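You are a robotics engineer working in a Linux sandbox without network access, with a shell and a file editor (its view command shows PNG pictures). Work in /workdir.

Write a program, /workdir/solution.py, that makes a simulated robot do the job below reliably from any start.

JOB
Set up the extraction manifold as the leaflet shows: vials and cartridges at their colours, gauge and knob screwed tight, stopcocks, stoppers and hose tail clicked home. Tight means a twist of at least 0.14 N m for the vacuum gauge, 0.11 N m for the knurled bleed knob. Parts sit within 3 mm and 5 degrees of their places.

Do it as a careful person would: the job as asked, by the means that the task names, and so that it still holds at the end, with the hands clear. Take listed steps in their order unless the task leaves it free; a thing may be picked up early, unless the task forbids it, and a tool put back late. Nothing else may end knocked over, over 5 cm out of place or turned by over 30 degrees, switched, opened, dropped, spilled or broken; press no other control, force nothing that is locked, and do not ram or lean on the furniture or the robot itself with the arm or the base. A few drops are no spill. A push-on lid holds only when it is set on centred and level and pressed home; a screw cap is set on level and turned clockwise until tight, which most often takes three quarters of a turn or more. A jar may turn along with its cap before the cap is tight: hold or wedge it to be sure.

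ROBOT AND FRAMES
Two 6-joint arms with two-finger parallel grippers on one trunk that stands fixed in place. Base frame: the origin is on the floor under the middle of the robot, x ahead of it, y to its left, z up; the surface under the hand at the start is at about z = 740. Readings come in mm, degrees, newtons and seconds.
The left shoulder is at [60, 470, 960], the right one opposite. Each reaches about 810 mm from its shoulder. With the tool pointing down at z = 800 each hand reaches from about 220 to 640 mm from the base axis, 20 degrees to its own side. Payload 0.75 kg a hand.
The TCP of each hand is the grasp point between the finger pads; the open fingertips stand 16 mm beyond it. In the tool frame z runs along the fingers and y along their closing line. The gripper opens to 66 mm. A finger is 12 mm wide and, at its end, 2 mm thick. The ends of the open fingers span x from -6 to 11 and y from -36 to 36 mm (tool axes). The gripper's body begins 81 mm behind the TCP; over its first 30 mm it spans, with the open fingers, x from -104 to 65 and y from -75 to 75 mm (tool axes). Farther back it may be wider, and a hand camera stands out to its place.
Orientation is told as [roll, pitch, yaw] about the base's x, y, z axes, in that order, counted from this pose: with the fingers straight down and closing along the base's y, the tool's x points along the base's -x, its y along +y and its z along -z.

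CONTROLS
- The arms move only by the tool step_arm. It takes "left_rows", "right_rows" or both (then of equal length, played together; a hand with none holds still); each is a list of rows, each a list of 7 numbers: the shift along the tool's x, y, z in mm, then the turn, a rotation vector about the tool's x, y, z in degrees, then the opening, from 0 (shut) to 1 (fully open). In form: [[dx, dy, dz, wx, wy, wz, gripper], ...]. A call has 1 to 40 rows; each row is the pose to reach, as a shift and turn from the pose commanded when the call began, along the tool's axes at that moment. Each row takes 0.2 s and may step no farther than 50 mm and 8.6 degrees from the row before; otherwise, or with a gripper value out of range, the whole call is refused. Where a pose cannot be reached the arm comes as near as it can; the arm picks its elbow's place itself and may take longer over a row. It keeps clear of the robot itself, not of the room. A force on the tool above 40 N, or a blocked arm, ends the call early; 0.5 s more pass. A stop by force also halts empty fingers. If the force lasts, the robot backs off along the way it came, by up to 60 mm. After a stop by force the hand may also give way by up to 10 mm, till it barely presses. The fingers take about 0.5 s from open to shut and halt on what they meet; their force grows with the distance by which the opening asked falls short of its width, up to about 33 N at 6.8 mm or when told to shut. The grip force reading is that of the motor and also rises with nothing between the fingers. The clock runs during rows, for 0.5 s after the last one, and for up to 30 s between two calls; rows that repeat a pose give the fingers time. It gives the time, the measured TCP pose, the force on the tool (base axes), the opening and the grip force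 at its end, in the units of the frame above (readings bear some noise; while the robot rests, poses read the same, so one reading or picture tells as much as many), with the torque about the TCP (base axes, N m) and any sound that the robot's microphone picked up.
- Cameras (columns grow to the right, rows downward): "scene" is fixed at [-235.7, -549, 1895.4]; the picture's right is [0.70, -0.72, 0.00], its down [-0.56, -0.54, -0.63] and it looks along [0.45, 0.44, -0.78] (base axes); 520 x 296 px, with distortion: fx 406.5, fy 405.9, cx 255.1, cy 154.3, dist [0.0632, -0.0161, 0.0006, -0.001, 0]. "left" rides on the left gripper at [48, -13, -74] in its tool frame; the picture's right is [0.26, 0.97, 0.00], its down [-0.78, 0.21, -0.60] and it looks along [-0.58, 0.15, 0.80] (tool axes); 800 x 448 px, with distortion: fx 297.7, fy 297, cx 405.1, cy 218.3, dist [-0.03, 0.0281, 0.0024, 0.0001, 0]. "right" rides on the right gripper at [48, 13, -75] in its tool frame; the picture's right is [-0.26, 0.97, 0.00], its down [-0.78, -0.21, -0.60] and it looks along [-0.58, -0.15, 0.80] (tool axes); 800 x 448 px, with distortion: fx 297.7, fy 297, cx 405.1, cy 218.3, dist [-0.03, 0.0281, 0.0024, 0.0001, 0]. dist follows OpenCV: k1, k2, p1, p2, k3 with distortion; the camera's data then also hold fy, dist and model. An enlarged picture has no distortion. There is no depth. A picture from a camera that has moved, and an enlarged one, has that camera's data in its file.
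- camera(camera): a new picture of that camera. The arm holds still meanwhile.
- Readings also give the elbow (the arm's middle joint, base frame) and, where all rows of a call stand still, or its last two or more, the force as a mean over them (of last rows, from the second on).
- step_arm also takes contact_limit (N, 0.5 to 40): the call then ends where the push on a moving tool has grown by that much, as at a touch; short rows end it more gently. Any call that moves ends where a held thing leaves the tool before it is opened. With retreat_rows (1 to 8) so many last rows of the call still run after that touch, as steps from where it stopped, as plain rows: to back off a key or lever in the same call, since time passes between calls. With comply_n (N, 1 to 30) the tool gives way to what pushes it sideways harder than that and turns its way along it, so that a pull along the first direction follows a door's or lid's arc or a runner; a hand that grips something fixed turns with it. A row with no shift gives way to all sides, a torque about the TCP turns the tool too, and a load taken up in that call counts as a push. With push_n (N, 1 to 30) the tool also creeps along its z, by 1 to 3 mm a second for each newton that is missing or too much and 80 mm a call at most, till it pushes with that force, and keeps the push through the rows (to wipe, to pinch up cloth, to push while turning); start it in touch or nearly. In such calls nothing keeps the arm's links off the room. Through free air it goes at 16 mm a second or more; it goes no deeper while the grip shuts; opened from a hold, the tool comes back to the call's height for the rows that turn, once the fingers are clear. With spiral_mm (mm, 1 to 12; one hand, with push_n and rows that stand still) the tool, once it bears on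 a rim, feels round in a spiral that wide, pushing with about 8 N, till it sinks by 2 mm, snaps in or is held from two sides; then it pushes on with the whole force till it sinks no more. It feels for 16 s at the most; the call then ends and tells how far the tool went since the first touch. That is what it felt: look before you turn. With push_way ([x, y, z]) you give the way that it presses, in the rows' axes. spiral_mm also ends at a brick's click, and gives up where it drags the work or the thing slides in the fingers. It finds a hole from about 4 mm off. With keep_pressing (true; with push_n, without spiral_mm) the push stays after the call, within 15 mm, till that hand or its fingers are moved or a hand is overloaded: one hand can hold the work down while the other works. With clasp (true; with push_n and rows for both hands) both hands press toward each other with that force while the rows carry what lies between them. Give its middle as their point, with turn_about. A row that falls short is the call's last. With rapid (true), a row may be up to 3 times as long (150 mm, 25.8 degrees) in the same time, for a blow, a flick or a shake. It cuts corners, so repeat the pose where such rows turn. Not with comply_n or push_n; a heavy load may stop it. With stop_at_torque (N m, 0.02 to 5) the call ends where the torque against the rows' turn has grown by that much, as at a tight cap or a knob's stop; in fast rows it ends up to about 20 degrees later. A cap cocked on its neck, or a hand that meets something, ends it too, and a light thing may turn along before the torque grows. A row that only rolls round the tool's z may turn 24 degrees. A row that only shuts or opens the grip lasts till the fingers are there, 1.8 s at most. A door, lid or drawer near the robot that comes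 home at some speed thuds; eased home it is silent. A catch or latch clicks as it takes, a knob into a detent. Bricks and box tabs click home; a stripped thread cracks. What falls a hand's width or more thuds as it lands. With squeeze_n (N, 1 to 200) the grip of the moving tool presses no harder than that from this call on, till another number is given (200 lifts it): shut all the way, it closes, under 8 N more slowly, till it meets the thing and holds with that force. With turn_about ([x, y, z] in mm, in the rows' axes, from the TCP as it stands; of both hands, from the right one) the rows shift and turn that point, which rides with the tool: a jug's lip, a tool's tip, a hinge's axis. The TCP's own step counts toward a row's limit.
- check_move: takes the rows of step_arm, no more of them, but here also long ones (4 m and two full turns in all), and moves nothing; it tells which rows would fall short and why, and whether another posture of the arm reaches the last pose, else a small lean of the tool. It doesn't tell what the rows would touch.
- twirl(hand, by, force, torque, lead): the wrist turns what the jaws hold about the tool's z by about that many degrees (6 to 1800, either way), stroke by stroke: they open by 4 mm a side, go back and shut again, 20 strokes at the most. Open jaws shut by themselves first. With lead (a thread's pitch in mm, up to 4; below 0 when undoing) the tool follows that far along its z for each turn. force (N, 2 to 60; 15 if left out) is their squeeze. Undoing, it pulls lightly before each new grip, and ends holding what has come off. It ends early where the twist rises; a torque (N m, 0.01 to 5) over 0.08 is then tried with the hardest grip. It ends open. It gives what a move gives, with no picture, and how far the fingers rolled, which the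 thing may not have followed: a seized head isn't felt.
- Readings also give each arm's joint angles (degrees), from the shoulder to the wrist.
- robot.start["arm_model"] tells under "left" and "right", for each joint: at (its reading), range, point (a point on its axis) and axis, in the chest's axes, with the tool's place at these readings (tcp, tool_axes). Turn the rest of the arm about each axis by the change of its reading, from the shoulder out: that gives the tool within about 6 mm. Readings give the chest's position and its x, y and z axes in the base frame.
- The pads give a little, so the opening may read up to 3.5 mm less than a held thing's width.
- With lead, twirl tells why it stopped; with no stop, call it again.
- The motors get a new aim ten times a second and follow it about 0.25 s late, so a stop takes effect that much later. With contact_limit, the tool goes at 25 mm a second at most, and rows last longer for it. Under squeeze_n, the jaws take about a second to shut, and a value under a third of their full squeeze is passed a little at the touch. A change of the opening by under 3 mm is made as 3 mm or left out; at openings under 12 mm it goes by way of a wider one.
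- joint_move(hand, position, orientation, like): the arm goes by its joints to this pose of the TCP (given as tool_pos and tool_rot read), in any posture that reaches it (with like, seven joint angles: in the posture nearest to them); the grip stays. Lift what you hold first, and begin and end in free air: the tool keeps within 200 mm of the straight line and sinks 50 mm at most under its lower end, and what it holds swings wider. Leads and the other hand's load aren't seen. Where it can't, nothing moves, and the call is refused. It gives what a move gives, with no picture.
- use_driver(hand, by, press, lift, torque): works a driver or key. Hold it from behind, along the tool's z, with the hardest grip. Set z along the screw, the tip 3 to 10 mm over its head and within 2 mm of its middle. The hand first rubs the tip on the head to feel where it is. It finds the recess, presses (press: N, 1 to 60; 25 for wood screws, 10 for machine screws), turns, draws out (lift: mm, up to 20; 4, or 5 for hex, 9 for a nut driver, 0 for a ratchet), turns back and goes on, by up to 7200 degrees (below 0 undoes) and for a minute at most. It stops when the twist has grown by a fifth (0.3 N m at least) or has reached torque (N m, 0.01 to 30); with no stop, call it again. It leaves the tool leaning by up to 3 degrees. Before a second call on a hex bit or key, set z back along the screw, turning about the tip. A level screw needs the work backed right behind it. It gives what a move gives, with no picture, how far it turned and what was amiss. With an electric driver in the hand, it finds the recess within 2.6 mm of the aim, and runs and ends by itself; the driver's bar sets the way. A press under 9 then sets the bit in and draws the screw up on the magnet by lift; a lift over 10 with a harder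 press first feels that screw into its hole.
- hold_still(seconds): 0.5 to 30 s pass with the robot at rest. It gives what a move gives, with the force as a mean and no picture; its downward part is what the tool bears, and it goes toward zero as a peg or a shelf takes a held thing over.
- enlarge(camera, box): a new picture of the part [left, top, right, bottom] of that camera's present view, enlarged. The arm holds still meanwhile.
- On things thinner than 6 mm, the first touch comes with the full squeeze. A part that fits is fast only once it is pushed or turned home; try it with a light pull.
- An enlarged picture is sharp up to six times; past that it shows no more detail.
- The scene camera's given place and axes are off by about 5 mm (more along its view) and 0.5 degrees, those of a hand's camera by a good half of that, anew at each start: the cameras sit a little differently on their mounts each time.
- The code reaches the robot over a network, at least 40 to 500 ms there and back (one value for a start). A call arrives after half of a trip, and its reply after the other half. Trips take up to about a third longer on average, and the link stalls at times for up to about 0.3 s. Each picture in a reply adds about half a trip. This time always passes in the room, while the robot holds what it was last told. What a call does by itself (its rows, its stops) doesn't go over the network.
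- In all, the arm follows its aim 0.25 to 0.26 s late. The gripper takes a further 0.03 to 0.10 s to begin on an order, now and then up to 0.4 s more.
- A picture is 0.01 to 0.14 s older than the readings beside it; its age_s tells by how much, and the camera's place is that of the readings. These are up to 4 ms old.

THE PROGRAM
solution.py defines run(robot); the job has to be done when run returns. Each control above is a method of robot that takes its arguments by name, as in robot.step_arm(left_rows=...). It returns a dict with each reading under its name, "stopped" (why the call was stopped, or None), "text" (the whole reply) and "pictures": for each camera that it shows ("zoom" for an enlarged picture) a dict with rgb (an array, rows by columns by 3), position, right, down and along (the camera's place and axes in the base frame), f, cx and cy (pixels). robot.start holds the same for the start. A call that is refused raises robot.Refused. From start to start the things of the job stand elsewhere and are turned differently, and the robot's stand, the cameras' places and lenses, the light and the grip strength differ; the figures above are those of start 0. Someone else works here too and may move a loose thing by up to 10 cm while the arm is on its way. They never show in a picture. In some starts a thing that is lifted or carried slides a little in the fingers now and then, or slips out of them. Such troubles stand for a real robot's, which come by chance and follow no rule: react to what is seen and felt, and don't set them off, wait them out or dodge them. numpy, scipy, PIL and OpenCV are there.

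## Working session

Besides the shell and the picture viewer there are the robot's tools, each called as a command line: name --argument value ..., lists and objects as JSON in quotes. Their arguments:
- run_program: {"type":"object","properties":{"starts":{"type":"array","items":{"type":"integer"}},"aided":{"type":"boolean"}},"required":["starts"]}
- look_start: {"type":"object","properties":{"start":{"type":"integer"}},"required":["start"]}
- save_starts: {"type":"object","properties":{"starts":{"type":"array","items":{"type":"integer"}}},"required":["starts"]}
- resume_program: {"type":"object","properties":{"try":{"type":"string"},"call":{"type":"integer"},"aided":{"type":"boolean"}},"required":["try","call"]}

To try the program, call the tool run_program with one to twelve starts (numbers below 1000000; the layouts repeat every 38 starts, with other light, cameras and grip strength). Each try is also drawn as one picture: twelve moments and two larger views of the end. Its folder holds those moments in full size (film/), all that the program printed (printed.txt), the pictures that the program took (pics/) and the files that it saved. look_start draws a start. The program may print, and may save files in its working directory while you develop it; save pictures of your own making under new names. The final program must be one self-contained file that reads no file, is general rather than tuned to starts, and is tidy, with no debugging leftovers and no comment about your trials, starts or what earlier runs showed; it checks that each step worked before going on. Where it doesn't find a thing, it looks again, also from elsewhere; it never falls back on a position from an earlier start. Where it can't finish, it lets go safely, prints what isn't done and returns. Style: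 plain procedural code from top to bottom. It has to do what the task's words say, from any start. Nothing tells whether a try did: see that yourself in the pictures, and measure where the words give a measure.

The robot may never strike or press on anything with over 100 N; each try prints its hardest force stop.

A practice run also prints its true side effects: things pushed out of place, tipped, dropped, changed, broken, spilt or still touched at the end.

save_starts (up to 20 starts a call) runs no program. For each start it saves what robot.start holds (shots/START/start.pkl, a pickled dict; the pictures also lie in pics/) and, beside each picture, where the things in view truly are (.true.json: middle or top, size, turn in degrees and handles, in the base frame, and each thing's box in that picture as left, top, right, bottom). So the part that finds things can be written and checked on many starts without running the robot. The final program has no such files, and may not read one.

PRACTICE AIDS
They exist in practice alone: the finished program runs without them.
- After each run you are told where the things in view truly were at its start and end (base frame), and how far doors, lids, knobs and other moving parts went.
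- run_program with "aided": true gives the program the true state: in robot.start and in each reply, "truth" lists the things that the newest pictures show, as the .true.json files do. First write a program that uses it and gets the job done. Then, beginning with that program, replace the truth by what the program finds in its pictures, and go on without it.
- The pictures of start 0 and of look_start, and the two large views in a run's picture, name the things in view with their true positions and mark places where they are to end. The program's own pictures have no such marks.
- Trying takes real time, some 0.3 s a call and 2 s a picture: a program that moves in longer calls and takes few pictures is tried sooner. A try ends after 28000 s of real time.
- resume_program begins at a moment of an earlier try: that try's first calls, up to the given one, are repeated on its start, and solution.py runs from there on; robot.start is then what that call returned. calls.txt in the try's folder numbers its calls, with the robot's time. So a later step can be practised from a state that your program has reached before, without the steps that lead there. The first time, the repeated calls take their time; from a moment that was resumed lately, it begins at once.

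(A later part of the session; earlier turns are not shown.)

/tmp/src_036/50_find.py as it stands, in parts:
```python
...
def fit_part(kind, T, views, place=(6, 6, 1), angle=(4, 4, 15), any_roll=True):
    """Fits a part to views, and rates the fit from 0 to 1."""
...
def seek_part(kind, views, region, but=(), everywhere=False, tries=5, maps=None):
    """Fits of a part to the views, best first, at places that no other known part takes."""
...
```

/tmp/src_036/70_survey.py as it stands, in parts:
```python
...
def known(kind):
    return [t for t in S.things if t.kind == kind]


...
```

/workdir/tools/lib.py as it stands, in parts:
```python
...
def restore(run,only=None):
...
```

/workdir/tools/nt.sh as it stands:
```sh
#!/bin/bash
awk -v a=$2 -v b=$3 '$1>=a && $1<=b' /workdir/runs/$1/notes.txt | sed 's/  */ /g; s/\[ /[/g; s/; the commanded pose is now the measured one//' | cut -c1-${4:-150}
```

View /workdir/v/m.png

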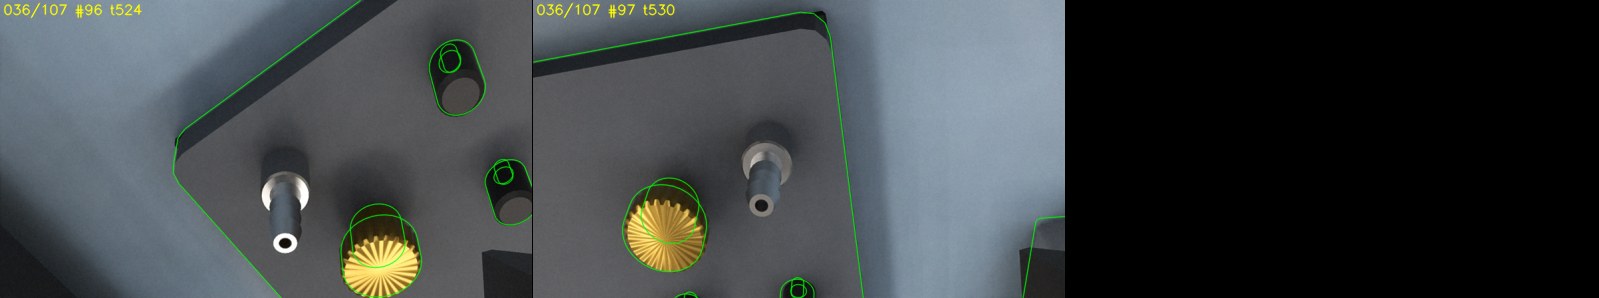

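```bash
cd /workdir; sed -n '1,143p;177,237p' src/50_find.py
```

```text
# ------------------------------------------------------------------ finding things

BENCH = np.array([[150., -560.], [850., 950.]])


def material_map(view, stuff):
    """For each pixel, how much it looks like a material, from 1 to 255; 0 where the fingers are."""
    if stuff not in view.maps:
        likeness, k, smooth = S.likeness[view.hand], STUFF[stuff], cv2.blur(view.rgb, (3, 3))
        if stuff == "clear":
            contrast = cv2.morphologyEx(smooth[..., 1], cv2.MORPH_GRADIENT, np.ones((5, 5), np.uint8))
            looks = np.clip((contrast * np.float32(S.gain[view.hand][1]) - 10) * 10, 0, 255).astype(np.uint8)
        elif stuff in ("table", "ground"):
            looks = likeness[k][colour_codes(smooth)]
        else:
            looks = cv2.subtract(likeness[k], likeness[AROUND[k]]).ravel()[colour_codes(smooth)]
        view.maps = {stuff: np.maximum(looks, 1) * (view.hidden == 0)}
    return view.maps[stuff]


def slant(view, z, corner, cell, size):
    """For each spot of a level map, the sine of the angle at which the view looks down on it, from the vertical."""
    x, y, height = np.float32(camera_of(view)[:3, 3] - [*corner, z])
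    aside = (cell * np.arange(size[0], dtype="f") - x) ** 2 + ((cell * np.arange(size[1], dtype="f") - y) ** 2)[:, None]
    return np.sqrt(aside / (aside + height ** 2))


def layer_map(views, stuff, z, corner, cell, size):
    """A map of the level plane at height z: how much each spot looks like the material, over the views that see it."""
    total, seen = np.zeros(size[::-1], np.float32), np.zeros(size[::-1], np.float32)
    for view in views:
        plane = (inv(camera_of(view)) @ [[cell, 0, corner[0]], [0, cell, corner[1]], [0, 0, z], [0, 0, 1]])[:3]
        lens = np.array([[view.f, 0, view.centre[0]], [0, view.f, view.centre[1]], [0, 0, 1]])
        layer = cv2.warpPerspective(material_map(view, stuff), lens @ plane, size,
                                    flags=cv2.INTER_NEAREST | cv2.WARP_INVERSE_MAP)
        slope = plane[2].astype(np.float32)
        depth = slope[0] * np.arange(size[0], dtype="f") + (slope[1] * np.arange(size[1], dtype="f") + slope[2])[:, None]
        weight = ((layer > 0) & (depth > 40) & (depth < 800)) * np.minimum(np.float32(view.f) / np.maximum(depth, 40), 2)
        if stuff in COLOUR_PLACES and z > TABLE + 44:
            weight *= .01 + slant(view, z, corner, cell, size) ** 4
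        total += weight * layer
        seen += weight
    return total / (255 * (seen + .03)), seen


def vote(views, probes, region, cell, yaws, count, apart, allowed=None, maps=None):
    """The best places (x, y, yaw, score) for a pattern of probes: groups of material, weight, height and points."""
    margin = int(max(72, *[norm(np.array(p[3])).max() for p in probes]) / cell) + 2
    inner = np.ceil((region[1] - region[0]) / cell).astype(int)
    size, maps = tuple(int(n) for n in inner + 2 * margin), {} if maps is None else maps
    for stuff, _, z, _ in probes:
        if (stuff, z, size) not in maps:
            maps[stuff, z, size] = layer_map(views, stuff, z, region[0] - margin * cell, cell, size)[0].astype(np.float16)
    layers = [np.float32(maps[stuff, z, size]) * np.float32(weight / len(points)) for stuff, weight, z, points in probes]
    best, best_yaw = np.full(inner[::-1], -9., np.float32), np.zeros(inner[::-1], np.float32)
    for yaw in yaws:
        score = np.zeros_like(best)
        for layer, probe in zip(layers, probes):
            for i, j in np.rint(np.array(probe[3]) @ about(2, yaw)[:2, :2].T / cell).astype(int) + margin:
                score += layer[j:j + inner[1], i:i + inner[0]]
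        best_yaw[score > best] = yaw
        np.maximum(best, score, out=best)
    if allowed is not None:
        best[~allowed] = -9
    places = []
    for _ in range(count):
        j, i = np.unravel_index(best.argmax(), best.shape)
        places.append((*(region[0] + cell * np.array([i, j])), float(best_yaw[j, i]), float(best[j, i])))
        cv2.circle(best, (int(i), int(j)), int(apart / cell), -9., -1)
    return places


def part_probes(kind, mode, height):
    """Points inside a resting part, by material and height, and a ring of bare ground around it."""
    shape = [p for p in SHAPES[kind] if p.solid and (p.stuff != "clear" or kind == "hose tail")]
    groups = {}
    for p in shape:
        core = np.linspace(p.low, p.high, 2 * int(1 + p.half[2] / 3) + 1)[1::2]
        across = np.r_[[[0, 0]], CIRCLE[::9] * .6 * p.half[0]] if p.half[0] > 7 else np.zeros((1, 2))
        for x, y, z in apply(mode.T, [(*(p.middle[:2] + at), z) for z in core for at in across]):
            if z > 0:
                groups.setdefault(p.stuff, {}).setdefault(round(z / 6) * 6 + height, []).append((x, y))
    if kind == "gauge" and mode.name == "upright":
        groups = {"pale": {height + 36: CIRCLE[::6] * 14}, "black": {height + 24: CIRCLE[::3] * 21}}
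    telling = "orange" if kind == "stopcock" else next(iter(groups))
    weights = {stuff: 1 if len(groups) == 1 else .8 if stuff == telling else .3 for stuff in groups}
    probes = [(stuff, weights[stuff] * len(points) / sum(map(len, layers.values())), z, np.array(points))
              for stuff, layers in groups.items() for z, points in layers.items()]
    X = apply(mode.T, np.vstack([p.points for p in shape]))
    ring = CIRCLE[::3] * ((X.max(0) - X.min(0))[:2] / 2 + 9) + (X.max(0) + X.min(0))[:2] / 2
    return probes + [("ground", .4, height, ring)] + [(stuff, -weight, round(X[:, 2].mean() / 6) * 6 + height, ring * 1.15)
                                                      for stuff, weight in weights.items()]


def within(thing, spots, margin):
    """Which spots (... x 2) lie over a thing, or within the margin of it."""
    X = np.vstack([p.points for p in thing.shape])
    X = X @ (level(0, 0, 0, -yaw_of(thing.T)) @ thing.T)[:3, :3].T
    local = (spots - thing.T[:2, 3]) @ about(2, yaw_of(thing.T))[:2, :2]
    return ((local > X.min(0)[:2] - margin) & (local < X.max(0)[:2] + margin)).all(-1)


def views_of(point, views, count, but=(), axis=np.zeros(3)):
    """The views that show a point best, across an axis and from directions as unlike as can be."""
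    rated = []
    for view in views:
        camera = camera_of(view)
        X = apply(inv(camera), point)
        around = pixels(view, X + np.c_[CIRCLE[::6] * 12, np.zeros(6)])
        if X[2] > 50 and not look_up(view.hidden, around, 1).any():
            line = np.linspace(point, camera[:3, 3], 40)[3:]
            if all(distance_to(t, line).min() > 2 for t in S.things if not any(t is b for b in but)):
                sight = unit(point - camera[:3, 3])
                rated.append([min(view.f / norm(X), 5) ** .7 * (1.02 - dot(sight, axis) ** 2), sight, view])
    chosen, best = [], max([r[0] for r in rated], default=0)
    rated = [r for r in rated if r[0] > .25 * best]
    while rated and len(chosen) < count:
        _, sight, view = rated.pop(int(np.argmax([r[0] for r in rated])))
        chosen.append(view)
        for r in rated:
            r[0] *= min(1, .4 + angle_between(r[1], sight))
    return chosen


def agreement(view, T, shape):
    """How well the colours inside a shape's outline suit its materials, each of which counts alike."""
    labels, outlines = paint(view, T, shape)
    v, u = np.nonzero(labels)
    shown = view.hidden[v, u] == 0
    stuffs = np.array([0] + [STUFF[o[0]] for o in outlines])[labels[v, u]][shown]
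    codes = colour_codes(view.rgb[v, u][shown])
    marks = []
    for k in set(stuffs) - {STUFF["clear"]}:
        suited = suits(view.hand, codes[stuffs == k], k, STUFF["ground"])
        if list(STUFF)[k] in COLOUR_PLACES:  # a label may hide a part of the band
            suited = np.sort(suited)[len(suited) // 3:]
        marks.append((min(1, 4 * (stuffs == k).mean()), suited.mean()))
    marks.append((max(0, .8 - sum(w for w, _ in marks)), .6))
    return sum(w * m for w, m in marks) / sum(w for w, _ in marks)


def fit_part(kind, T, views, place=(6, 6, 1), angle=(4, 4, 15), any_roll=True):
    """Fits a part to views, and rates the fit from 0 to 1."""
    cameras = [camera_of(v) for v in views]
    middle = EZ * HEIGHT[kind] / 2
    scale = max(v.f / norm(apply(T, middle) - C[:3, 3]) for v, C in zip(views, cameras))
    first = np.clip(np.max(place) * scale, 4, 40)
    reaches = np.geomspace(first, 2, 2 + int(np.log2(first / 2)))

    def fitter(start):
        return fit_shape(views, cameras, SHAPES[kind], start, spread(start, place, angle, middle), reaches, .5)

    fit = with_handle(fitter, views, cameras, kind, T) if any_roll else fitter(T)
    colours = np.mean([agreement(v, inv(C) @ fit.T, SHAPES[kind]) for v, C in zip(views, cameras)])
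    fit.rating = fit.share * np.clip(.4 + colours, 0, 1)
    return fit


def supports(region, everywhere):
    """The levels that a part may rest on in a region: height, whether it has holes, its extent, and a test of spots."""
    plates = [t for t in S.things if t.kind in PLATES or t.kind == "leaflet"]
    tops = {"tray": TRAY_TOP, **({"cover": COVER_TOP, "chamber": BLOCK_TOP} if everywhere else {})}
    levels = [(TABLE, False, region, lambda spots: ~np.any([within(t, spots, 0) for t in plates], 0))]
    for t in plates:
        low, high = bounds(t)
        extent = np.array([np.maximum(low[:2] - 4, region[0]), np.minimum(high[:2] + 4, region[1])])
        if t.kind in tops and (extent[1] > extent[0] + 4).all():
            levels.append((t.T[2, 3] + tops[t.kind], t.kind == "tray", extent, lambda spots, t=t: within(t, spots, 2)))
    return levels


def seek_part(kind, views, region, but=(), everywhere=False, tries=5, maps=None):
    """Fits of a part to the views, best first, at places that no other known part takes."""
    others = [t for t in S.things if t.kind in RESTS and not any(t is b for b in but)]
    guesses, maps = [], {} if maps is None else maps
    for height, holed, extent, over in supports(region, everywhere):
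        spots = np.indices(np.ceil((extent[1] - extent[0]) / 2).astype(int)).T * 2 + extent[0]
        allowed = over(spots) & ~np.any([np.zeros(spots.shape[:2], bool), *[within(t, spots, 3) for t in others]], 0)
        for mode in RESTS[kind]:
            if holed or not mode.sunk:
                yaws = [0] if mode.round else np.arange(24) * 15 * DEG
                for x, y, yaw, score in vote(views, part_probes(kind, mode, height), extent, 2, yaws, PART_COUNTS[kind] + 2, 20, allowed, maps):
                    guesses.append((score, mode, height, x, y, yaw))
    places, fits = [], []
    for score, mode, height, x, y, yaw in sorted(guesses, key=lambda g: -g[0]):
        first = next((p for p in places if np.hypot(p[0] - x, p[1] - y) < 20), None)
        if first is None and len(places) < tries:
            first = x, y, score
            places.append(first)
        if first is None or score < max(.45, first[2] - .3):
            continue
        start = level(x, y, height, yaw) @ mode.T
        shown = views_of(apply(start, [0, 0, HEIGHT[kind] / 2]), views, 3, but, start[:3, 2] * (HEIGHT[kind] > 50))
        for half_turn in (0,) if mode.round or family(kind) not in ("hose tail", "stopper", "knob") else (0, np.pi):
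            if shown:
                start = level(x, y, height, yaw + half_turn) @ mode.T
                fit = fit_part(kind, start, shown, any_roll=False)
                fit.rating *= np.exp(-(angle_between(fit.T[2, :3], start[2, :3]) / .4) ** 2)
                fit.rating *= .85 if mode.name == "inverted" else 1
                fit.mode, fit.height, fit.views = mode, height, shown
                fits.append(fit)
    return sorted(fits, key=lambda f: -f.rating)
```

```bash
cd /workdir; cat tools/t_way.py | head -30; cat > /tmp/t1.py <<'EOF'
import sys; sys.path.insert(0,'/workdir/tools')
from lib import *
D,V=restore('036_start107',[96,97])
ht=known('hose tail')[0]; T=ht.T; S.things=[t for t in S.things if t is not ht]
vs=[v for v in V if v.n in (96,97)]
f=fit_part('hose tail',T,vs); print('from truth',f.rating,f.share,(f.T-T)[:3,3])
p=np.array([269.,-111,766])
for f in seek_part('hose tail',vs,p[:2]+[[-36],[36]],[],False,2): print(f.mode.name,round(f.rating,2),round(f.share,2),f.T[:3,3].round(1),f.T[:3,2].round(2))
print(T[:3,3])
EOF
python /tmp/t1.py; sed -n '/^def restore/,/^def sheet/p' tools/lib.py
```

```text
"""dev: t_way.py RUN t : state at the last view before time t; why no way to the carrier's place"""
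import sys; sys.path.insert(0,'/workdir/tools')
from lib import *
def at_time(run,t):
    D,V=restore(run,[]); v=[v for v in V if v.t<=t+.5][-1]
    r=[l[2] for l in D['log'][:v.call] if 'left_joint angles' in l[2]][-1]; take_readings(r)
    byk={}
    for k,T in v.T.values(): byk.setdefault(k,[]).append(T)
    things=[]
    for k,Ts in byk.items():
        for j,T in enumerate(Ts):
            old=known(k); th=old[j] if j<len(old) else new_thing(k); th.T=T; things.append(th)
    S.things=things; S.held=dict.fromkeys(HANDS)
    if v.held:
        th=min(known(v.held[0]),key=lambda t:norm((t.T-tool(v.hand)@v.held[1])[:3,3]))
        S.held[v.hand]=Record(thing=th,grip=v.held[1],planned=v.held[1],radius=S.width[v.hand]/2)
    return D,V,v
if __name__=='__main__':
    D,V,v=at_time(sys.argv[1],float(sys.argv[2])); hand=v.hand; held=S.held[hand]
    goal=seats()[2][0][1]; q=joints_for(hand,shift(0,0,goal.lift)@pose_at(goal)@inv(held.grip))
    print('start',S.q[hand]/DEG,tool(hand)[:3,3],'goal',q/DEG,true_tool(hand,q)[:3,3])
    print(room_at(hand,np.array([S.q[hand],q])))
    for h in (50,110,180,260):
        a=raised(hand,S.q[hand],h); b=raised(hand,q,h); print(h,a/DEG,true_tool(hand,a)[:3,3],b/DEG,true_tool(hand,b)[:3,3])
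        for x,y in ((S.q[hand],a),(a,b),(b,q)): print('   ',room_at(hand,np.linspace(x,y,12)))
    t=time.time()
    try: print([find_way(hand,q,S.width[hand],m) for m in (22,12,5)])
    except Trouble as e: print(e)
    print(time.time()-t)
from truth 0.7391227674556304 0.7391227674556304 [-0.32  0.18  0.07]
upright 0.53 0.53 [ 269.4 -122.4  757.5] [-0.01 -0.02  1.  ]
leaning 0.33 0.33 [ 262.5 -118.2  766.7] [ 0.94 -0.33 -0.09]
lying 0.28 0.29 [ 248.5 -146.6  765.3] [0.72 0.69 0.04]
leaning 0.28 0.28 [ 269.2 -113.2  768. ] [-0.32 -0.94 -0.13]
lying 0.25 0.26 [ 275.6 -118.3  766.7] [-0.64 -0.77 -0.02]
lying 0.24 0.24 [253.1 -96.4 766.5] [ 0.52 -0.86 -0.01]
leaning 0.23 0.23 [ 298.6 -127.3  767.4] [-0.99  0.12 -0.1 ]
leaning 0.22 0.22 [ 255.6 -150.9  767.3] [ 0.34  0.94 -0.1 ]
lying 0.22 0.22 [ 262.3 -126.1  765.9] [ 1.   -0.08  0.02]
lying 0.2 0.21 [ 300.6 -131.9  765.3] [-0.98  0.17  0.04]
lying 0.18 0.19 [ 270.8 -129.8  766.4] [-0.44  0.9  -0.02]
[ 270.04 -121.7   757.67]
def restore(run,only=None):
    D=pickle.load(open(f'/workdir/runs/{run}/log.pkl','rb')); S.__dict__.clear(); S.__dict__.update(D['state']); S.likeness={}
    for h in S.gain: learn_colours(h,S.gain[h])
    V=[]
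    for d in D['views']:
        v=Record(**{k:x for k,x in d.items() if k not in('png','blank')}); v.maps={}; V.append(v)
        if 'png' in d: v.rgb=cv2.imdecode(d['png'],1); v.blank=np.unpackbits(d['blank']).reshape(448,800); v.hidden=finger_mask(v,(-1,1),3)
        elif only is None or v.n in only: im=cv2.imread(f'/workdir/runs/{run}/views/{v.n}.png',-1); v.rgb=im[...,:3].copy(); v.blank=im[...,3].copy(); v.hidden=finger_mask(v,(-1,1),3)
    S.views=[V[k] for k in D['kept']]
    for t in S.things:
        t.shape=SHAPES[t.kind] if t.kind in SHAPES else t.shape
        for k,x in vars(new_thing(t.kind)).items(): vars(t).setdefault(k,x)
    return D,V
def report_cal(free=True,rows=True):
    if free:
        for t in S.things:
            if t.kind in PLATES: t.stay.slack=spread(t.T,[100,100,10],[.1,.1,50])
    calibrate(8)
    for h in HANDS: print(h,S.errors[h]*np.r_[[57.3]*9,1,1,1,[57.3]*3])
    print({t.kind:np.round(t.stay.T[2,3]-t.stay.height,1).item() for t in S.things if t.kind in PLATES})
    for s in S.sightings:
        if s.plate:
            m=gap(s.stay.T,true_tool(s.hand,s.q)@mount(s.hand)@s.seen); 
            if rows: print(s.hand,s.plate.kind,round(s.misfit,1),np.r_[s.stay.T[:3,:3]@m[:3],s.stay.T[:3,:3]@m[3:]/DEG],weight_torque(s.hand,s.q)[1:3])
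    print('misfit',np.percentile([s.misfit for s in S.sightings],[50,80,100]))
def probe(*a): pass

def wrap(a): return (a + np.pi) % (2 * np.pi) - np.pi
EX,EY=np.eye(3)[:2]
def flipped(q):
    """The same tool pose with the wrist bent the other way."""
    return np.concatenate([q[..., :3], wrap(q[..., 3:4] + np.pi), -q[..., 4:5], wrap(q[..., 5:] + np.pi)], -1)


def backward_near(hand, T, near):
    q = backward(hand, T)
    other = flipped(q)
    return np.where((norm(wrap(q - near)) <= norm(wrap(other - near)))[..., None], q, other)
```

```bash
cd /workdir; cat >> /tmp/t1.py <<'EOF'
fits=seek_part('hose tail',vs,p[:2]+[[-36],[36]],[],False,2)
for f in fits[:5]:
    out=[f.rating]
    for k in range(3):
        f=fit_part('hose tail',f.T,vs,(3,3,1),(3,3,8),False); out.append(f.rating)
    print(np.round(out,2),f.T[:3,3],f.T[:3,2])
EOF
python /tmp/t1.py | tail -5; sed -n '/^def fit_shape/,/^def /p' src/30_views.py
```

```text
[0.53 0.75 0.73 0.73] [ 269.69 -121.52  757.65] [0.01 0.   1.  ]
[0.33 0.34 0.36 0.35] [ 262.54 -118.89  764.78] [ 0.95 -0.31 -0.03]
[0.28 0.29 0.3  0.29] [ 248.69 -145.64  764.2 ] [0.72 0.69 0.1 ]
[0.28 0.26 0.39 0.39] [ 272.91 -114.45  766.46] [-0.44 -0.9  -0.07]
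[0.25 0.27 0.26 0.26] [ 275.95 -117.98  766.38] [-0.65 -0.76  0.03]
def fit_shape(views, cameras, shape, T, slack, reaches=(12, 6, 3, 2), play=0.):
    """Moves the pose T till the shape's edges meet those in the views.

    slack (6 x 6) is the covariance of T, and play (mm) is by how much the views may disagree. Gives the pose, the share of the edges
    that agree with it in each view, and how firmly they hold it (6 x 6)."""
    first, prior, girth = T, np.linalg.inv(slack), shape[0].half[:2].max()
    for reach in reaches:
        found = [find_edges(v, inv(C) @ T, shape, reach) for v, C in zip(views, cameras)]
        for scale in (.6 * reach, .3 * reach, .18 * reach, .18 * reach):
            firmness, pull, shares, counts = np.zeros((6, 6)), np.zeros(6), [], []
            for v, C, edges in zip(views, cameras, found):
                miss, J = edge_equations(v, inv(C) @ T, edges)
                w = edges.weight / (1 + (miss / scale) ** 2) ** 1.5 / max(.6, .4 * reach) ** 2
                own, sight, blur = J.T @ (J * w[:, None]), apply(inv(T), C[:3, 3]), np.zeros((6, 6))
                blur[:3, :3] = np.eye(3) * (.6 * play) ** 2 + np.outer(sight, sight) * (.07 / girth) ** 2  # sizes are not exact
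                trust = np.linalg.inv(np.eye(6) + own @ blur)
                firmness += trust @ own
                pull += trust @ J.T @ (w * miss)
                shares.append((edges.weight * (abs(miss) < 1 + v.f / 900 + play * v.f / norm(T[:3, 3] - C[:3, 3]))).sum() / (len(miss) + 3))
                counts.append(len(miss))
            T = T @ nudge(np.linalg.solve(firmness + prior, pull - prior @ gap(first, T)))
    return Record(T=T, counts=np.array(counts), firmness=firmness,
                  share=np.dot(shares, counts) / (sum(counts) + 5))


def spread(T, place, angle, pivot=np.zeros(3)):
```

```bash
cd /workdir; tools/nt.sh 036_start83 2328 2500 150 | head -75; python tools/show.py o 036_start83 t2330-2425
```

```text
2328 refit red cartridge 0.87 0.87 195 [0.46 -0.85 -0.04] [-0.13 -0.31 -1.05] [0.01 -0. 1. 899.08]
2328 off red cartridge [-0.81 -0.53 -0.04 -0.21 -0.27 -30.84]
2328 DONE red cartridge
2328 off yellow cartridge [-315.07 -87.46 -150.61 -0.28 0.36 -94.1 ]
2328 plan yellow cartridge right tilt 50 height 50.00 grip 0.80 take 1.62 total 5.04 direct 5.04 False
2335 refit yellow cartridge 0.91 0.91 192 [-0.88 0.76 -0.25] [-0.03 -0.4 1.46] [0.01 -0.01 1. 748.42]
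2341 arrive [-0.06 -0.78 -0.57]
2343 closed 21.00 of 22.20 8.30
2344 closed 20.40 of 22.20 31.20
2347 grip yellow cartridge 0 0.87 114 [0.28 -1.08 0.09] [6.44 -0.12 3.26]
2347 turn 2.19
2356 grip yellow cartridge 0 0.42 110 [-1.42 0.18 0.7 ] [-0.3 -1.31 0.24]
2356 plate cover 0.81 [41] [-0.45 -0.09 -0.16 0.07 0.03 -0.12] sd [3.48 0.76 0.46 0.23]
2362 arrive [1.84 -2.35 -8.45]
2364 arrive [2.74 -4.39 -8.4 ]
2366 arrive [1.56 -3.28 -8.44]
2368 arrive [2.76 -3.29 -8.28]
2372 sink 0 [-0.61 -0.8 21.82] [-7.5, -6.9, -3.6] 19.80
2373 sink 5 [-0.12 -2.94 24.47] [-15.1, -14.6, -3.9] 19.80
2373 missed 24.47 [-0.61 -0.8 11.82]
2379 grip yellow cartridge 0 0.13 114 [-0.87 0.3 -2.41] [0.1 0.6 0.74]
2379 plate cover 0.64 [102] [-0.55 -0.15 -0.56 0.14 0.12 -0.08] sd [1.14 0.13 0.22 0.18]
2384 arrive [0.53 1.27 2.84]
2386 arrive [0.13 0.07 3.09]
2388 arrive [-2.5 1.97 3.13]
2390 arrive [-1.13 0.77 3.38]
2393 sink 0 [1.04 0.54 9.94] [19.2, 17.3, 6.3] 19.80
2395 sink 5 [0.34 -0.48 9.77] [17.4, 16.2, 7.9] 19.80
2395 missed 9.77 [1.04 1.04 -0.06]
2400 grip yellow cartridge 0 0.32 121 [1.24 0.4 -3.23] [-0.34 3.91 0.76]
2400 plate cover 0.75 [49] [0. -0.27 -0.33 0.06 0.04 -0.17] sd [31.62 31.28 3.55 0.19]
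2405 arrive [2.64 -0.34 4.02]
2407 arrive [0.36 -0.48 3.89]
2409 arrive [1.51 1.28 3.1 ]
2411 arrive [0.33 1.21 0.05]
2414 sink 0 [-0.76 -1.4 6.93] [15.6, 15.2, 0.5] 19.80
2416 sink 0 [0.01 -1.83 3.1 ] [14.9, 13.7, 3.0] 19.80
2418 sink 0 [1.68 -1.6 0.63] [7.5, 6.8, 3.0] 19.80
2423 refit yellow cartridge 0.56 0.56 33 [-2.18 1.84 0.66] [-1.01 -0.57 0.21] [0.01 -0.02 1. 899.48]
2423 off yellow cartridge [1.64 2.33 0.66 -0.73 -0.93 44.95]
2423 plate cover 0.88 [71] [-0.01 0.35 -0.5 -0. -0.08 0.13] sd [2.45 0.43 0.58 0.19]
2423 off yellow cartridge [1.75 2.07 1.22 -0.69 -0.85 44.82]
2423 !! the yellow cartridge does not sit in its place
2439 plate cover 0.90 [146] [-1.55 -0.24 -0.41 0. 0.16 -0.19] sd [0.15 0.31 0.39 0.1 ]
2447 inspect yellow cartridge [445. 105. 942.] [('lying', 0.25), ('lying', 0.23), (None, 0.21)]
2479 inspect yellow cartridge [541. 65. 752.] [('lying', 0.77), ('lying', 0.39), ('inverted', 0.17)]
2479 seen yellow cartridge lying 0.77 [543. 61. 752.] 89
2491 inspect yellow cartridge [543. 61. 752.] [('lying', 0.95), ('lying', 0.93), ('lying', 0.47)]
2491 seen yellow cartridge lying 0.95 [542. 64. 751.] 88
2491 off yellow cartridge [-72.64 -103.72 -148.77 -6.36 87.09 6.52]
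2491 no grip yellow cartridge inf 0.87
2491 no grip yellow cartridge inf 0.93
2491 no grip yellow cartridge inf 0.93
2491 shove yellow cartridge left 77 inf 9.81 [-0.17 -0.99 0. ] [6.6 55.53 -8.15] [-6.39 26.76]
2491 shove yellow cartridge right 77 inf 9.81 [-0.17 -0.99 0. ] [6.6 55.53 -8.15] [-6.39 26.76]
2491 !! there is no grip for the yellow cartridge
```

View /workdir/v/m.png

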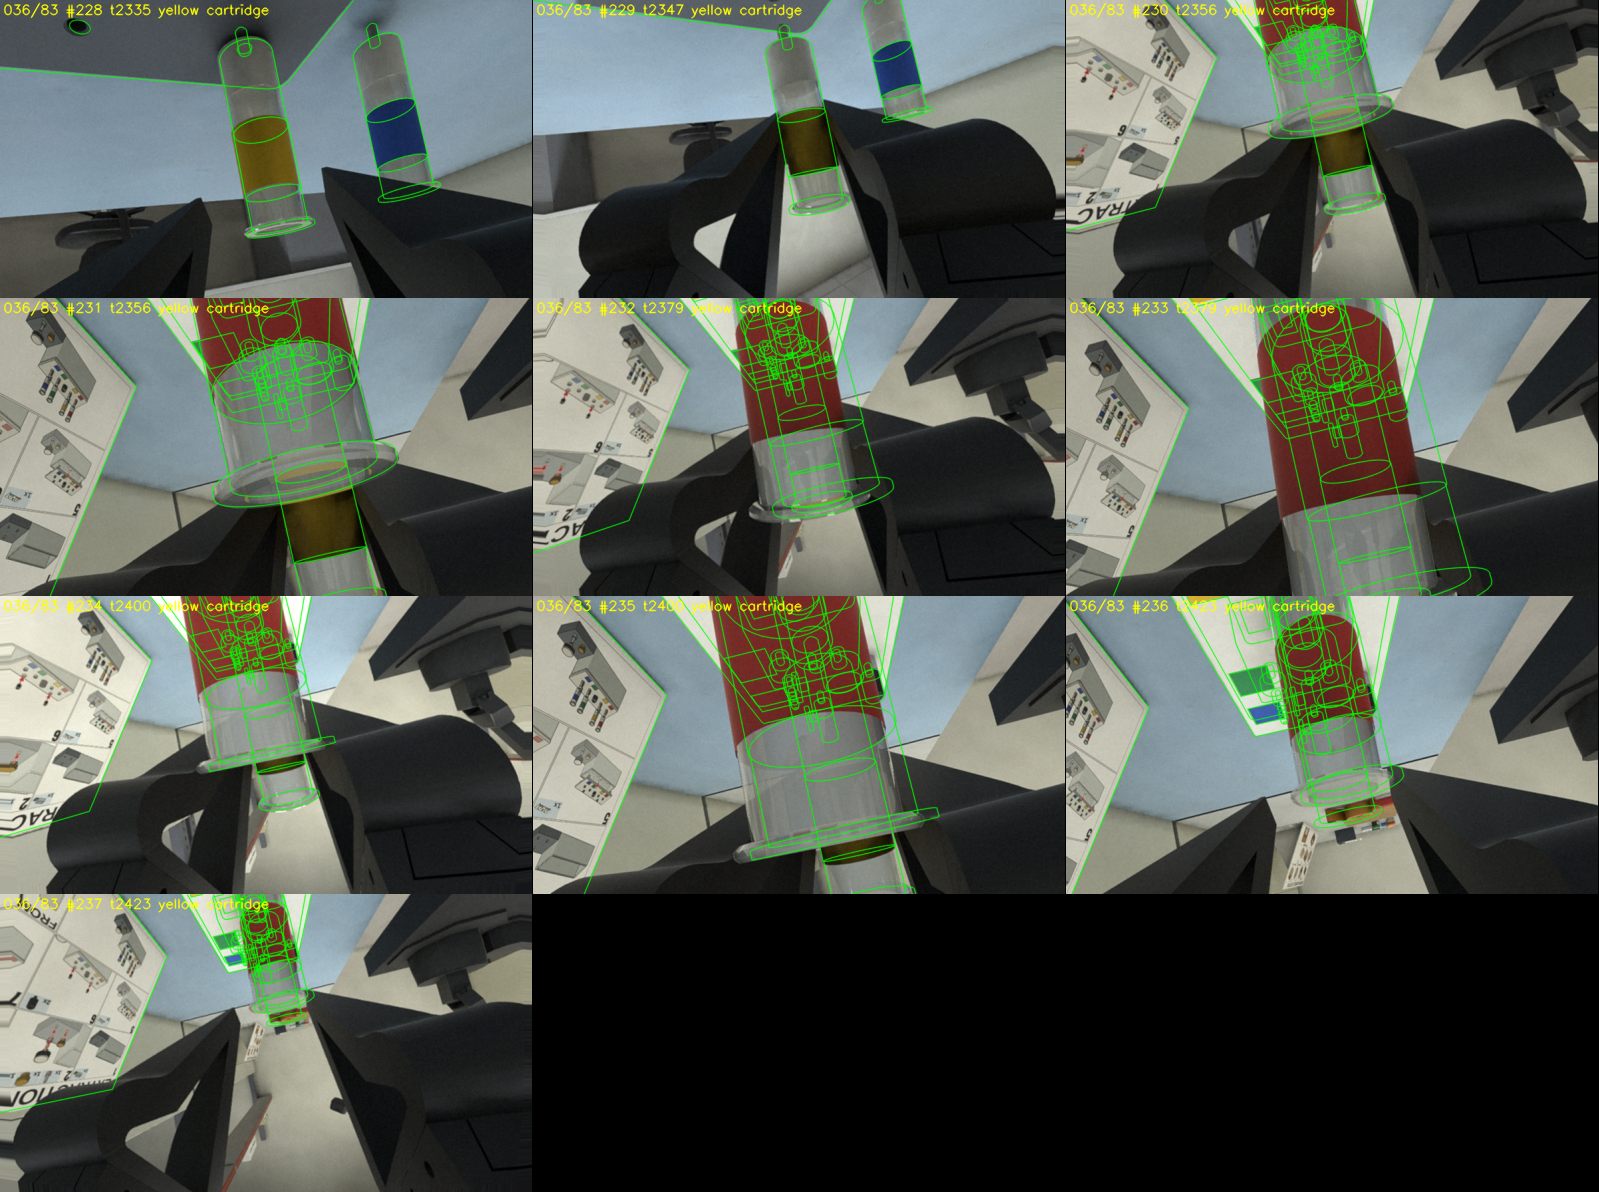

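```bash
cd /workdir; sed -n '1,129p' src/75_grips.py; sed -n '1,125p' src/65_room.py
```

```text
# ------------------------------------------------------------------ choosing grips

# Where each thing can be held: a round piece's radius, and its lower and upper end.
HOLDS = {"carrier": [(9, 58, 94)], "cover": [(11.9, 40, 61.5)], "vial": [(14.1, 50, 92)], "cartridge": [(11.1, 22, 78)],
         "stopcock": [(6, 8, 37.5)], "stopper": [(6.5, 8, 24.5)], "hose tail": [(8, .5, 14), (5, 20, 38)],
         "knob": [(12.9, 12.5, 23), (8.9, 0, 12)], "gauge": [(22, 15.6, 36), (8, 0, 15.6)]}
AZIMUTHS = pose(about(2, np.arange(24) * 15 * DEG))
SET_DOWN = {"vial": ["upright", "lying"], "cartridge": ["lying"], "stopcock": ["lying"], "stopper": ["lying"],
            "gauge": ["upright", "lying"], "knob": ["upright", "lying"], "hose tail": ["upright", "leaning"]}
KEYED = ("stopcock", "cover", "carrier")
SNAPPING = ("hose tail", "stopper", "stopcock")
MANIFOLD = [block(240, 110, 0, 135), block(108, 110, 0, BLOCK_TOP, (174, 0)),
            *[drum(None, (radius, 0), (radius, top), at=STUDS[kind]) for kind, radius, top in (("gauge", 23, 78), ("knob", 13, 66), ("hose tail", 8, 78))]]
FINGERTIP, PAD_MIDDLE = 16.5, 1.8
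CLOSED_BLADE = np.array([(x, z) for z in np.arange(FINGERTIP, -40, -2.5)
                         for x in np.linspace(-2.7 - .34 * (FINGERTIP - z), 7.2 + .2 * (FINGERTIP - z), 5 + int((FINGERTIP - z) / 6))])


def pad_length(G, low, high):
    """How long a stretch of a piece's axis lies between the pads when the thing has the pose G in the tool's frame."""
    x, _, z = apply(G, np.arange(low + .25, high, .5)[:, None] * EZ).T
    return .5 * ((z < FINGERTIP - .5) & (z > -12) & (x > -2.7 - .2 * (FINGERTIP - z)) & (x < 7.2 + .15 * (FINGERTIP - z))).sum()


def grips_for(kind):
    """The ways to hold a kind of thing: its poses in the tool's frame, by grip and azimuth, with their costs."""
    name = family(kind)
    if name in S.grips:
        return S.grips[name]
    found = []
    for radius, low, high in HOLDS[name]:
        wider = Record(T=np.eye(4), shape=[p for p in SHAPES[kind] if p.solid and abs(p.points[:, :2]).max() > radius + .6])
        sweep = [side * (radius + wider_by) for side in (-1, 1) for wider_by in (.5, 3.5, 6.5)]
        balls = np.vstack([hand_balls(2 * radius + 1), *[np.insert(CLOSED_BLADE, [1, 2], [y, 0], 1) for y in sweep]])
        azimuths = AZIMUTHS if name in KEYED else AZIMUTHS[:1]
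        for tilt in np.arange(-6, 7) * 10 if kind in PLATES else np.arange(-15, 19) * 10:
            alike = []
            for depth in (1.5, 4, 8, 14) if abs(tilt % 180 - 90) < 70 else (8,):
                for height in np.linspace(low + 3, high - 3, 2 + int(min(high - low, 36) / 7)):
                    G = shift(PAD_MIDDLE, 0, FINGERTIP - depth) @ pose(about(1, np.pi + tilt * DEG)) @ shift(0, 0, -height)
                    length = pad_length(G, low, high)
                    palm = apply(G, [[0, 0, 0], [0, 0, HEIGHT[kind]]])[:, 2].min()
                    if length >= 6 and palm > -62 and all(norm(G[:3, 3] - other[:3, 3]) > 3 for other in alike):
                        alike.append(G)
                        room = clearance(apply(inv(G @ azimuths), balls[:, :3]), balls[:, 3], [wider] * bool(wider.shape), -1e3)
                        cost = 14 / length + 1.2 / (depth * abs(np.cos(tilt * DEG)) * .5 + depth * .5 + 1)
                        cost += (radius < HOLDS[name][0][0]) * (5 if name == "hose tail" else 1)
                        cost = np.where(room > 1.2, cost + (name == "stopcock") * np.maximum(3 - room, 0), np.inf)
                        if np.isfinite(cost).any():
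                            found.append((G @ AZIMUTHS, cost + np.zeros(24), radius, tilt, height))
    if name in SNAPPING:  # as a last resort, a small part that lies can be taken by its ends
        for side, depth in ((-1, 2), (1, 2), (-1, 4.5), (1, 4.5)):
            G = shift(PAD_MIDDLE, 0, FINGERTIP - depth) @ pose(about(0, side * np.pi / 2)) @ shift(0, 0, -HEIGHT[kind] / 2)
            found.append((G @ AZIMUTHS, np.full(24, 9 + 2 / depth), HEIGHT[kind] / 2, 180, 0))
    S.grips[name] = Record(**dict(zip(("G", "cost", "radius", "tilt", "height"), map(np.array, zip(*found)))))
    return S.grips[name]


def opening_for(radius):
    return min(FULL_OPENING, 2 * (radius + (4 if S.cramped else 7)))


def stand_off(kind, G):
    """How far the hand must draw back from a grip to be clear of the thing."""
    ends = apply(G, [[0, 0, 0], [0, 0, HEIGHT[kind]]])[..., 2].min(-1)
    return np.clip(FINGERTIP + 12 + HOLDS[family(kind)][0][0] * np.hypot(G[..., 0, 2], G[..., 1, 2]) - ends, 32, 100)


def rate_tools(hand, T, back, opening, lift, but):
    """Costs of tool poses T (n x 4 x 4) that the hand must reach from so far back and from above; inf where it can't."""
    cost, balls, slack = np.full(len(T), np.inf), hand_balls(opening), S.cramped
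    good = np.flatnonzero((balls[:, :3] @ T[:, 2, :3].T + T[:, 2, 3] - balls[:, 3:] * 1.15).min(0) > TABLE + .2 - slack)
    good = good[leeway(backward(hand, T[good])) > -6 * DEG * bool(slack)]
    T, back = T[good], np.broadcast_to(back, len(cost))[good]
    q = joints_for(hand, np.stack([T, T @ pose(p=-back[:, None] * EZ), shift(0, 0, lift) @ T]))
    free = leeway(q).min(0)
    keep = (free > (-3 if slack else 3) * DEG) & (abs(q - q[0]).max((0, 2)) < 50 * DEG)
    good, q, free = good[keep], q[:, keep], free[keep]
    if len(good):
        fingers, body = room_at(hand, q[0], but, opening, False, True)
        keep = (fingers > -slack) & (body > 3 - slack)
        good, q, free, fingers, body = good[keep], q[:, keep], free[keep], fingers[keep], body[keep]
    if len(good):
        away = np.minimum(*[np.minimum(*room_at(hand, stop, but, opening, False, True)) for stop in q[1:]])
        stretch = np.maximum(45 * DEG - q[:, :, 2].min(0), 0) / (13 * DEG)
        cost[good] = np.where(away > 3 - 2 * slack, 3 / (fingers.clip(-1) + 2) - 3 * (fingers + 1).clip(None, 0) + 10 / (body + 1) + 8 / (abs(away) + 1) + stretch ** 2
                              + (np.maximum(14 * DEG - free, 0) / (8 * DEG)) ** 2 + (q[0, :, 3] / 2) ** 2, np.inf)
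    return cost


def rate_grips(thing, poses, hand, allowed, lift=25.):
    """Costs (pose, grip, azimuth) of a hand's having the thing at the poses, with those grips that are allowed."""
    grips = grips_for(thing.kind)
    cost = np.full((len(poses), *grips.cost.shape), np.inf)
    for radius in set(grips.radius):
        chosen = np.broadcast_to(allowed, grips.cost.shape) & (grips.radius == radius)[:, None]
        tools, back = inv(grips.G[chosen]), stand_off(thing.kind, grips.G[chosen])
        cost[:, chosen] = [rate_tools(hand, T @ tools, back, opening_for(radius), lift, [thing]) for T in poses]
    return cost


def lies_loose(thing):
    return thing.kind in RESTS and not (thing.mode and thing.mode.sunk) and not within(known("chamber")[0], middle_of(thing)[:2], 0)


def headroom(thing):
    """How far a thing is to be lifted straight up; hardly at all where the robot's stand overhangs it."""
    return 3. if lies_loose(thing) and distance_to(STAND, corners(thing) + 25 * EZ).min() < 8 else 25.


def rate_taking(thing, present=None):
    """For each hand, the costs of its grips on a thing as it stands, among all things or only those given."""
    things, grips, lift = S.things, grips_for(thing.kind), headroom(thing)
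    S.things = present or things
    costs = {h: grips.cost + rate_grips(thing, thing.T[None], h, np.isfinite(grips.cost), lift)[0] for h in HANDS}
    S.things = things
    return costs


def staleness(thing, hand, G):
    """A cost for grips that are like those which have been tried in vain."""
    return sum(2 * np.exp(-(norm(gap(grip, G)[..., 3:]) / .4) ** 2) for tried, grip in thing.tried if tried == hand)


def place_on(plate, at, sunk, lift=25., mode=None, cost=0.):
    """A place for a thing: its pose on a plate (None: in the base frame), how deep it goes in, and from how high."""
    return Record(plate=plate, at=at, sunk=sunk, lift=lift, mode=mode, cost=cost)


# ------------------------------------------------------------------ keeping clear

FAR, TIP_BALLS = 60., 64
HAND_BODY = np.array([*[(x, y, -97, 17) for x in (-14, 18) for y in range(-60, 61, 20)],
                      *[(x, y, z, 19) for x in (-45, -68, -91) for y in (-10, 10) for z in (-100, -130)],
                      (48, -13, -82, 17), (48, 13, -82, 17), (30, 0, -110, 22),
                      (0, 0, -130, 42), (0, 0, -165, 42), (0, 0, -200, 38)], float)
STAND = Record(T=np.eye(4), shape=[block(600, 1400, 772, 838, (-116, 0)), block(600, 1400, 0, 772, (-150, 0)),
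                                   *[block(300, 200, 835, 915, (10, y)) for y in (-470, 470)],
                                   *[drum(None, (70, 915), (70, 1000), at=(60, y)) for y in (-470, 470)]])
WALL = Record(T=np.eye(4), shape=[block(200, 3000, 0, 1300, (980, 0))])


@lru_cache(64)
def hand_balls(width):
    """Balls (x, y, z, radius) that cover the gripper, in the tool's frame."""
    balls = []
    for z in (16.5, 11, 4, -4, -13, -24, -36, -46, -57, -68, -79):
        x0, x1, y0, y1 = (np.interp(-z, [-16.5, 38, 46, 57, 68, 80], sizes) for sizes in (
            [-2.7, -21.3, -24, -26, -28, -28], [7.2, 18, 26, 34, 28, 26], [0, 5, 6, 6, 6, 6], [1.7, 25.7, 28, 31, 33, 33]))
        section = lattice(x1 - x0, y1 - y0, 3 if z > -10 else 4, 2, ((x0 + x1) / 2, (width + y0 + y1) / 2))
        balls += [(x, side * y, z, 0) for x, y in section for side in (-1, 1)]
    return np.vstack([balls, HAND_BODY])


def thing_balls(thing):
    """Balls that cover a thing, in its own frame."""
    balls = []
    for p in thing.shape:
        if p.solid and p.round:
            radius = min(p.half[0], p.half[2] + 3)
            rim = CIRCLE[::6] * (p.half[0] - radius) if p.half[0] > radius + 1 else np.zeros((1, 2))
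            balls += [(*(p.middle[:2] + at), z, radius) for at in rim for z in np.linspace(p.low, p.high, 2 + int(p.half[2] / 8))]
        elif p.solid:
            outline = lattice(*2 * p.half[:2], *(2 + p.half[:2] // 8).astype(int), p.middle[:2], rim=True)
            balls += [(*at, z, 0) for at in outline for z in (p.low, p.high)]
    return np.array(balls)


def distance_to(thing, X):
    """Signed distance from points (n x 3) to a thing."""
    X = apply(inv(thing.T), X).astype(np.float32)
    least = np.full(len(X), 1e3, np.float32)
    for p in thing.shape:
        if p.solid:
            x, y, z = abs(X - p.middle.astype(np.float32)).T
            if p.round:
                flat = np.hypot(x, y) - p.half[0]
            else:
                x, y = x - p.half[0], y - p.half[1]
                flat = np.hypot(x.clip(0), y.clip(0)) + np.maximum(x, y).clip(None, 0)
            z = z - p.half[2]
            least = np.minimum(least, np.hypot(flat.clip(0), z.clip(0)) + np.maximum(flat, z).clip(None, 0))
    return least


def corners(thing):
    return apply(thing.T, np.vstack([p.points[::3] for p in thing.shape]))


def bounds(thing):
    least, most = np.min([p.least for p in thing.shape], 0), np.max([p.most for p in thing.shape], 0)
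    middle, half = apply(thing.T, (least + most) / 2), abs(thing.T[:3, :3]) @ (most - least) / 2
    return middle - half, middle + half


def clearance(X, radii, things, floor=TABLE):
    """For each set of balls (n x m x 3), its least distance from the things and the table, up to FAR."""
    radii = np.broadcast_to(np.float32(radii), X.shape[1])
    X = np.ascontiguousarray(np.moveaxis(X, 2, 0), np.float32)
    lowest, highest = (X - radii).min(2).T, (X + radii).max(2).T
    least = np.minimum(lowest[:, 2] - floor, FAR)
    for thing in things:
        low, high = np.float32(bounds(thing))
        sets = np.flatnonzero(np.maximum(low - highest, lowest - high).max(1) < least)
        Y = X[:, sets]
        apart = (abs(Y - (low + high)[:, None, None] / 2) - (high - low)[:, None, None] / 2).max(0) - radii
        near = apart < least[sets, None]
        if near.any():
            apart[~near] = FAR
            apart[near] = distance_to(thing, Y[:, near].T) - radii[near.nonzero()[1]]
            least[sets] = np.minimum(least[sets], apart.min(1))
    return least


def obstacles(*but):
    held = [h.thing for h in S.held.values() if h]
    return [t for t in [STAND, WALL, *S.unknown, *S.things] if not any(t is b for b in [*but, *held])]


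def arm_balls(hand, q, width=None, laden=True):
    """Balls that cover the forearm, the hand and what it holds: their middles (n x m x 3) and radii."""
    balls = hand_balls(S.width[hand] if width is None else width)
    held = S.held[hand]
    if held and laden:
        own = thing_balls(held.thing)
        balls = np.vstack([balls, np.c_[apply(held.grip, own[:, :3]), own[:, 3]]])
    points, _, T = chain(hand, q + joint_errors(hand, q))
    share = np.linspace(0, .85, 6)[:, None]
    forearm = points[:, 2:3] * (1 - share) + points[:, 3:4] * share
    return np.concatenate([apply(T, balls[:, :3]), forearm], 1), np.r_[balls[:, 3], np.full(6, 36.)]


def room_at(hand, q, but=(), width=None, laden=True, split=False):
    """How much room the arm has at each of the joint angles q (n x 6); if split, the fingertips and the rest."""
    X, radii = arm_balls(hand, q, width, laden)
    things = obstacles(*but)
    tips, room = clearance(X[:, :TIP_BALLS], 0, things), clearance(X[:, TIP_BALLS:], radii[TIP_BALLS:], things)
    X, radii = X[:, ::4], radii[::4]
    points = chain(hand, q)[0]
    upper, offset = (points[:, 2] - points[:, 1])[:, None], X[:, :-2] - points[:, 1:2]
    share = np.clip(dot(offset, upper) / dot(upper, upper), 0, 1)[..., None]
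    room = np.minimum(room, (norm(offset - share * upper) - radii[:-2]).min(1) - 45)
    Y, others = arm_balls(OTHER[hand], S.q[OTHER[hand]][None])
    Y, others = Y[0, ::5], others[::5]
    if not split and (np.maximum(Y.min(0) - X.max((0, 1)), X.min((0, 1)) - Y.max(0)) < 200).all():
        apart = np.sqrt(np.maximum(dot(X, X)[..., None] + dot(Y, Y) - 2 * X @ Y.T, 0)) - radii[:, None] - others
        room = np.minimum(room, apart.min((1, 2)) - 40)
    return (tips, room) if split else np.minimum(tips, room)


def raised(hand, q, height):
    """Joint angles with the tool up to so much higher, drawn in toward the shoulder where it must be."""
```

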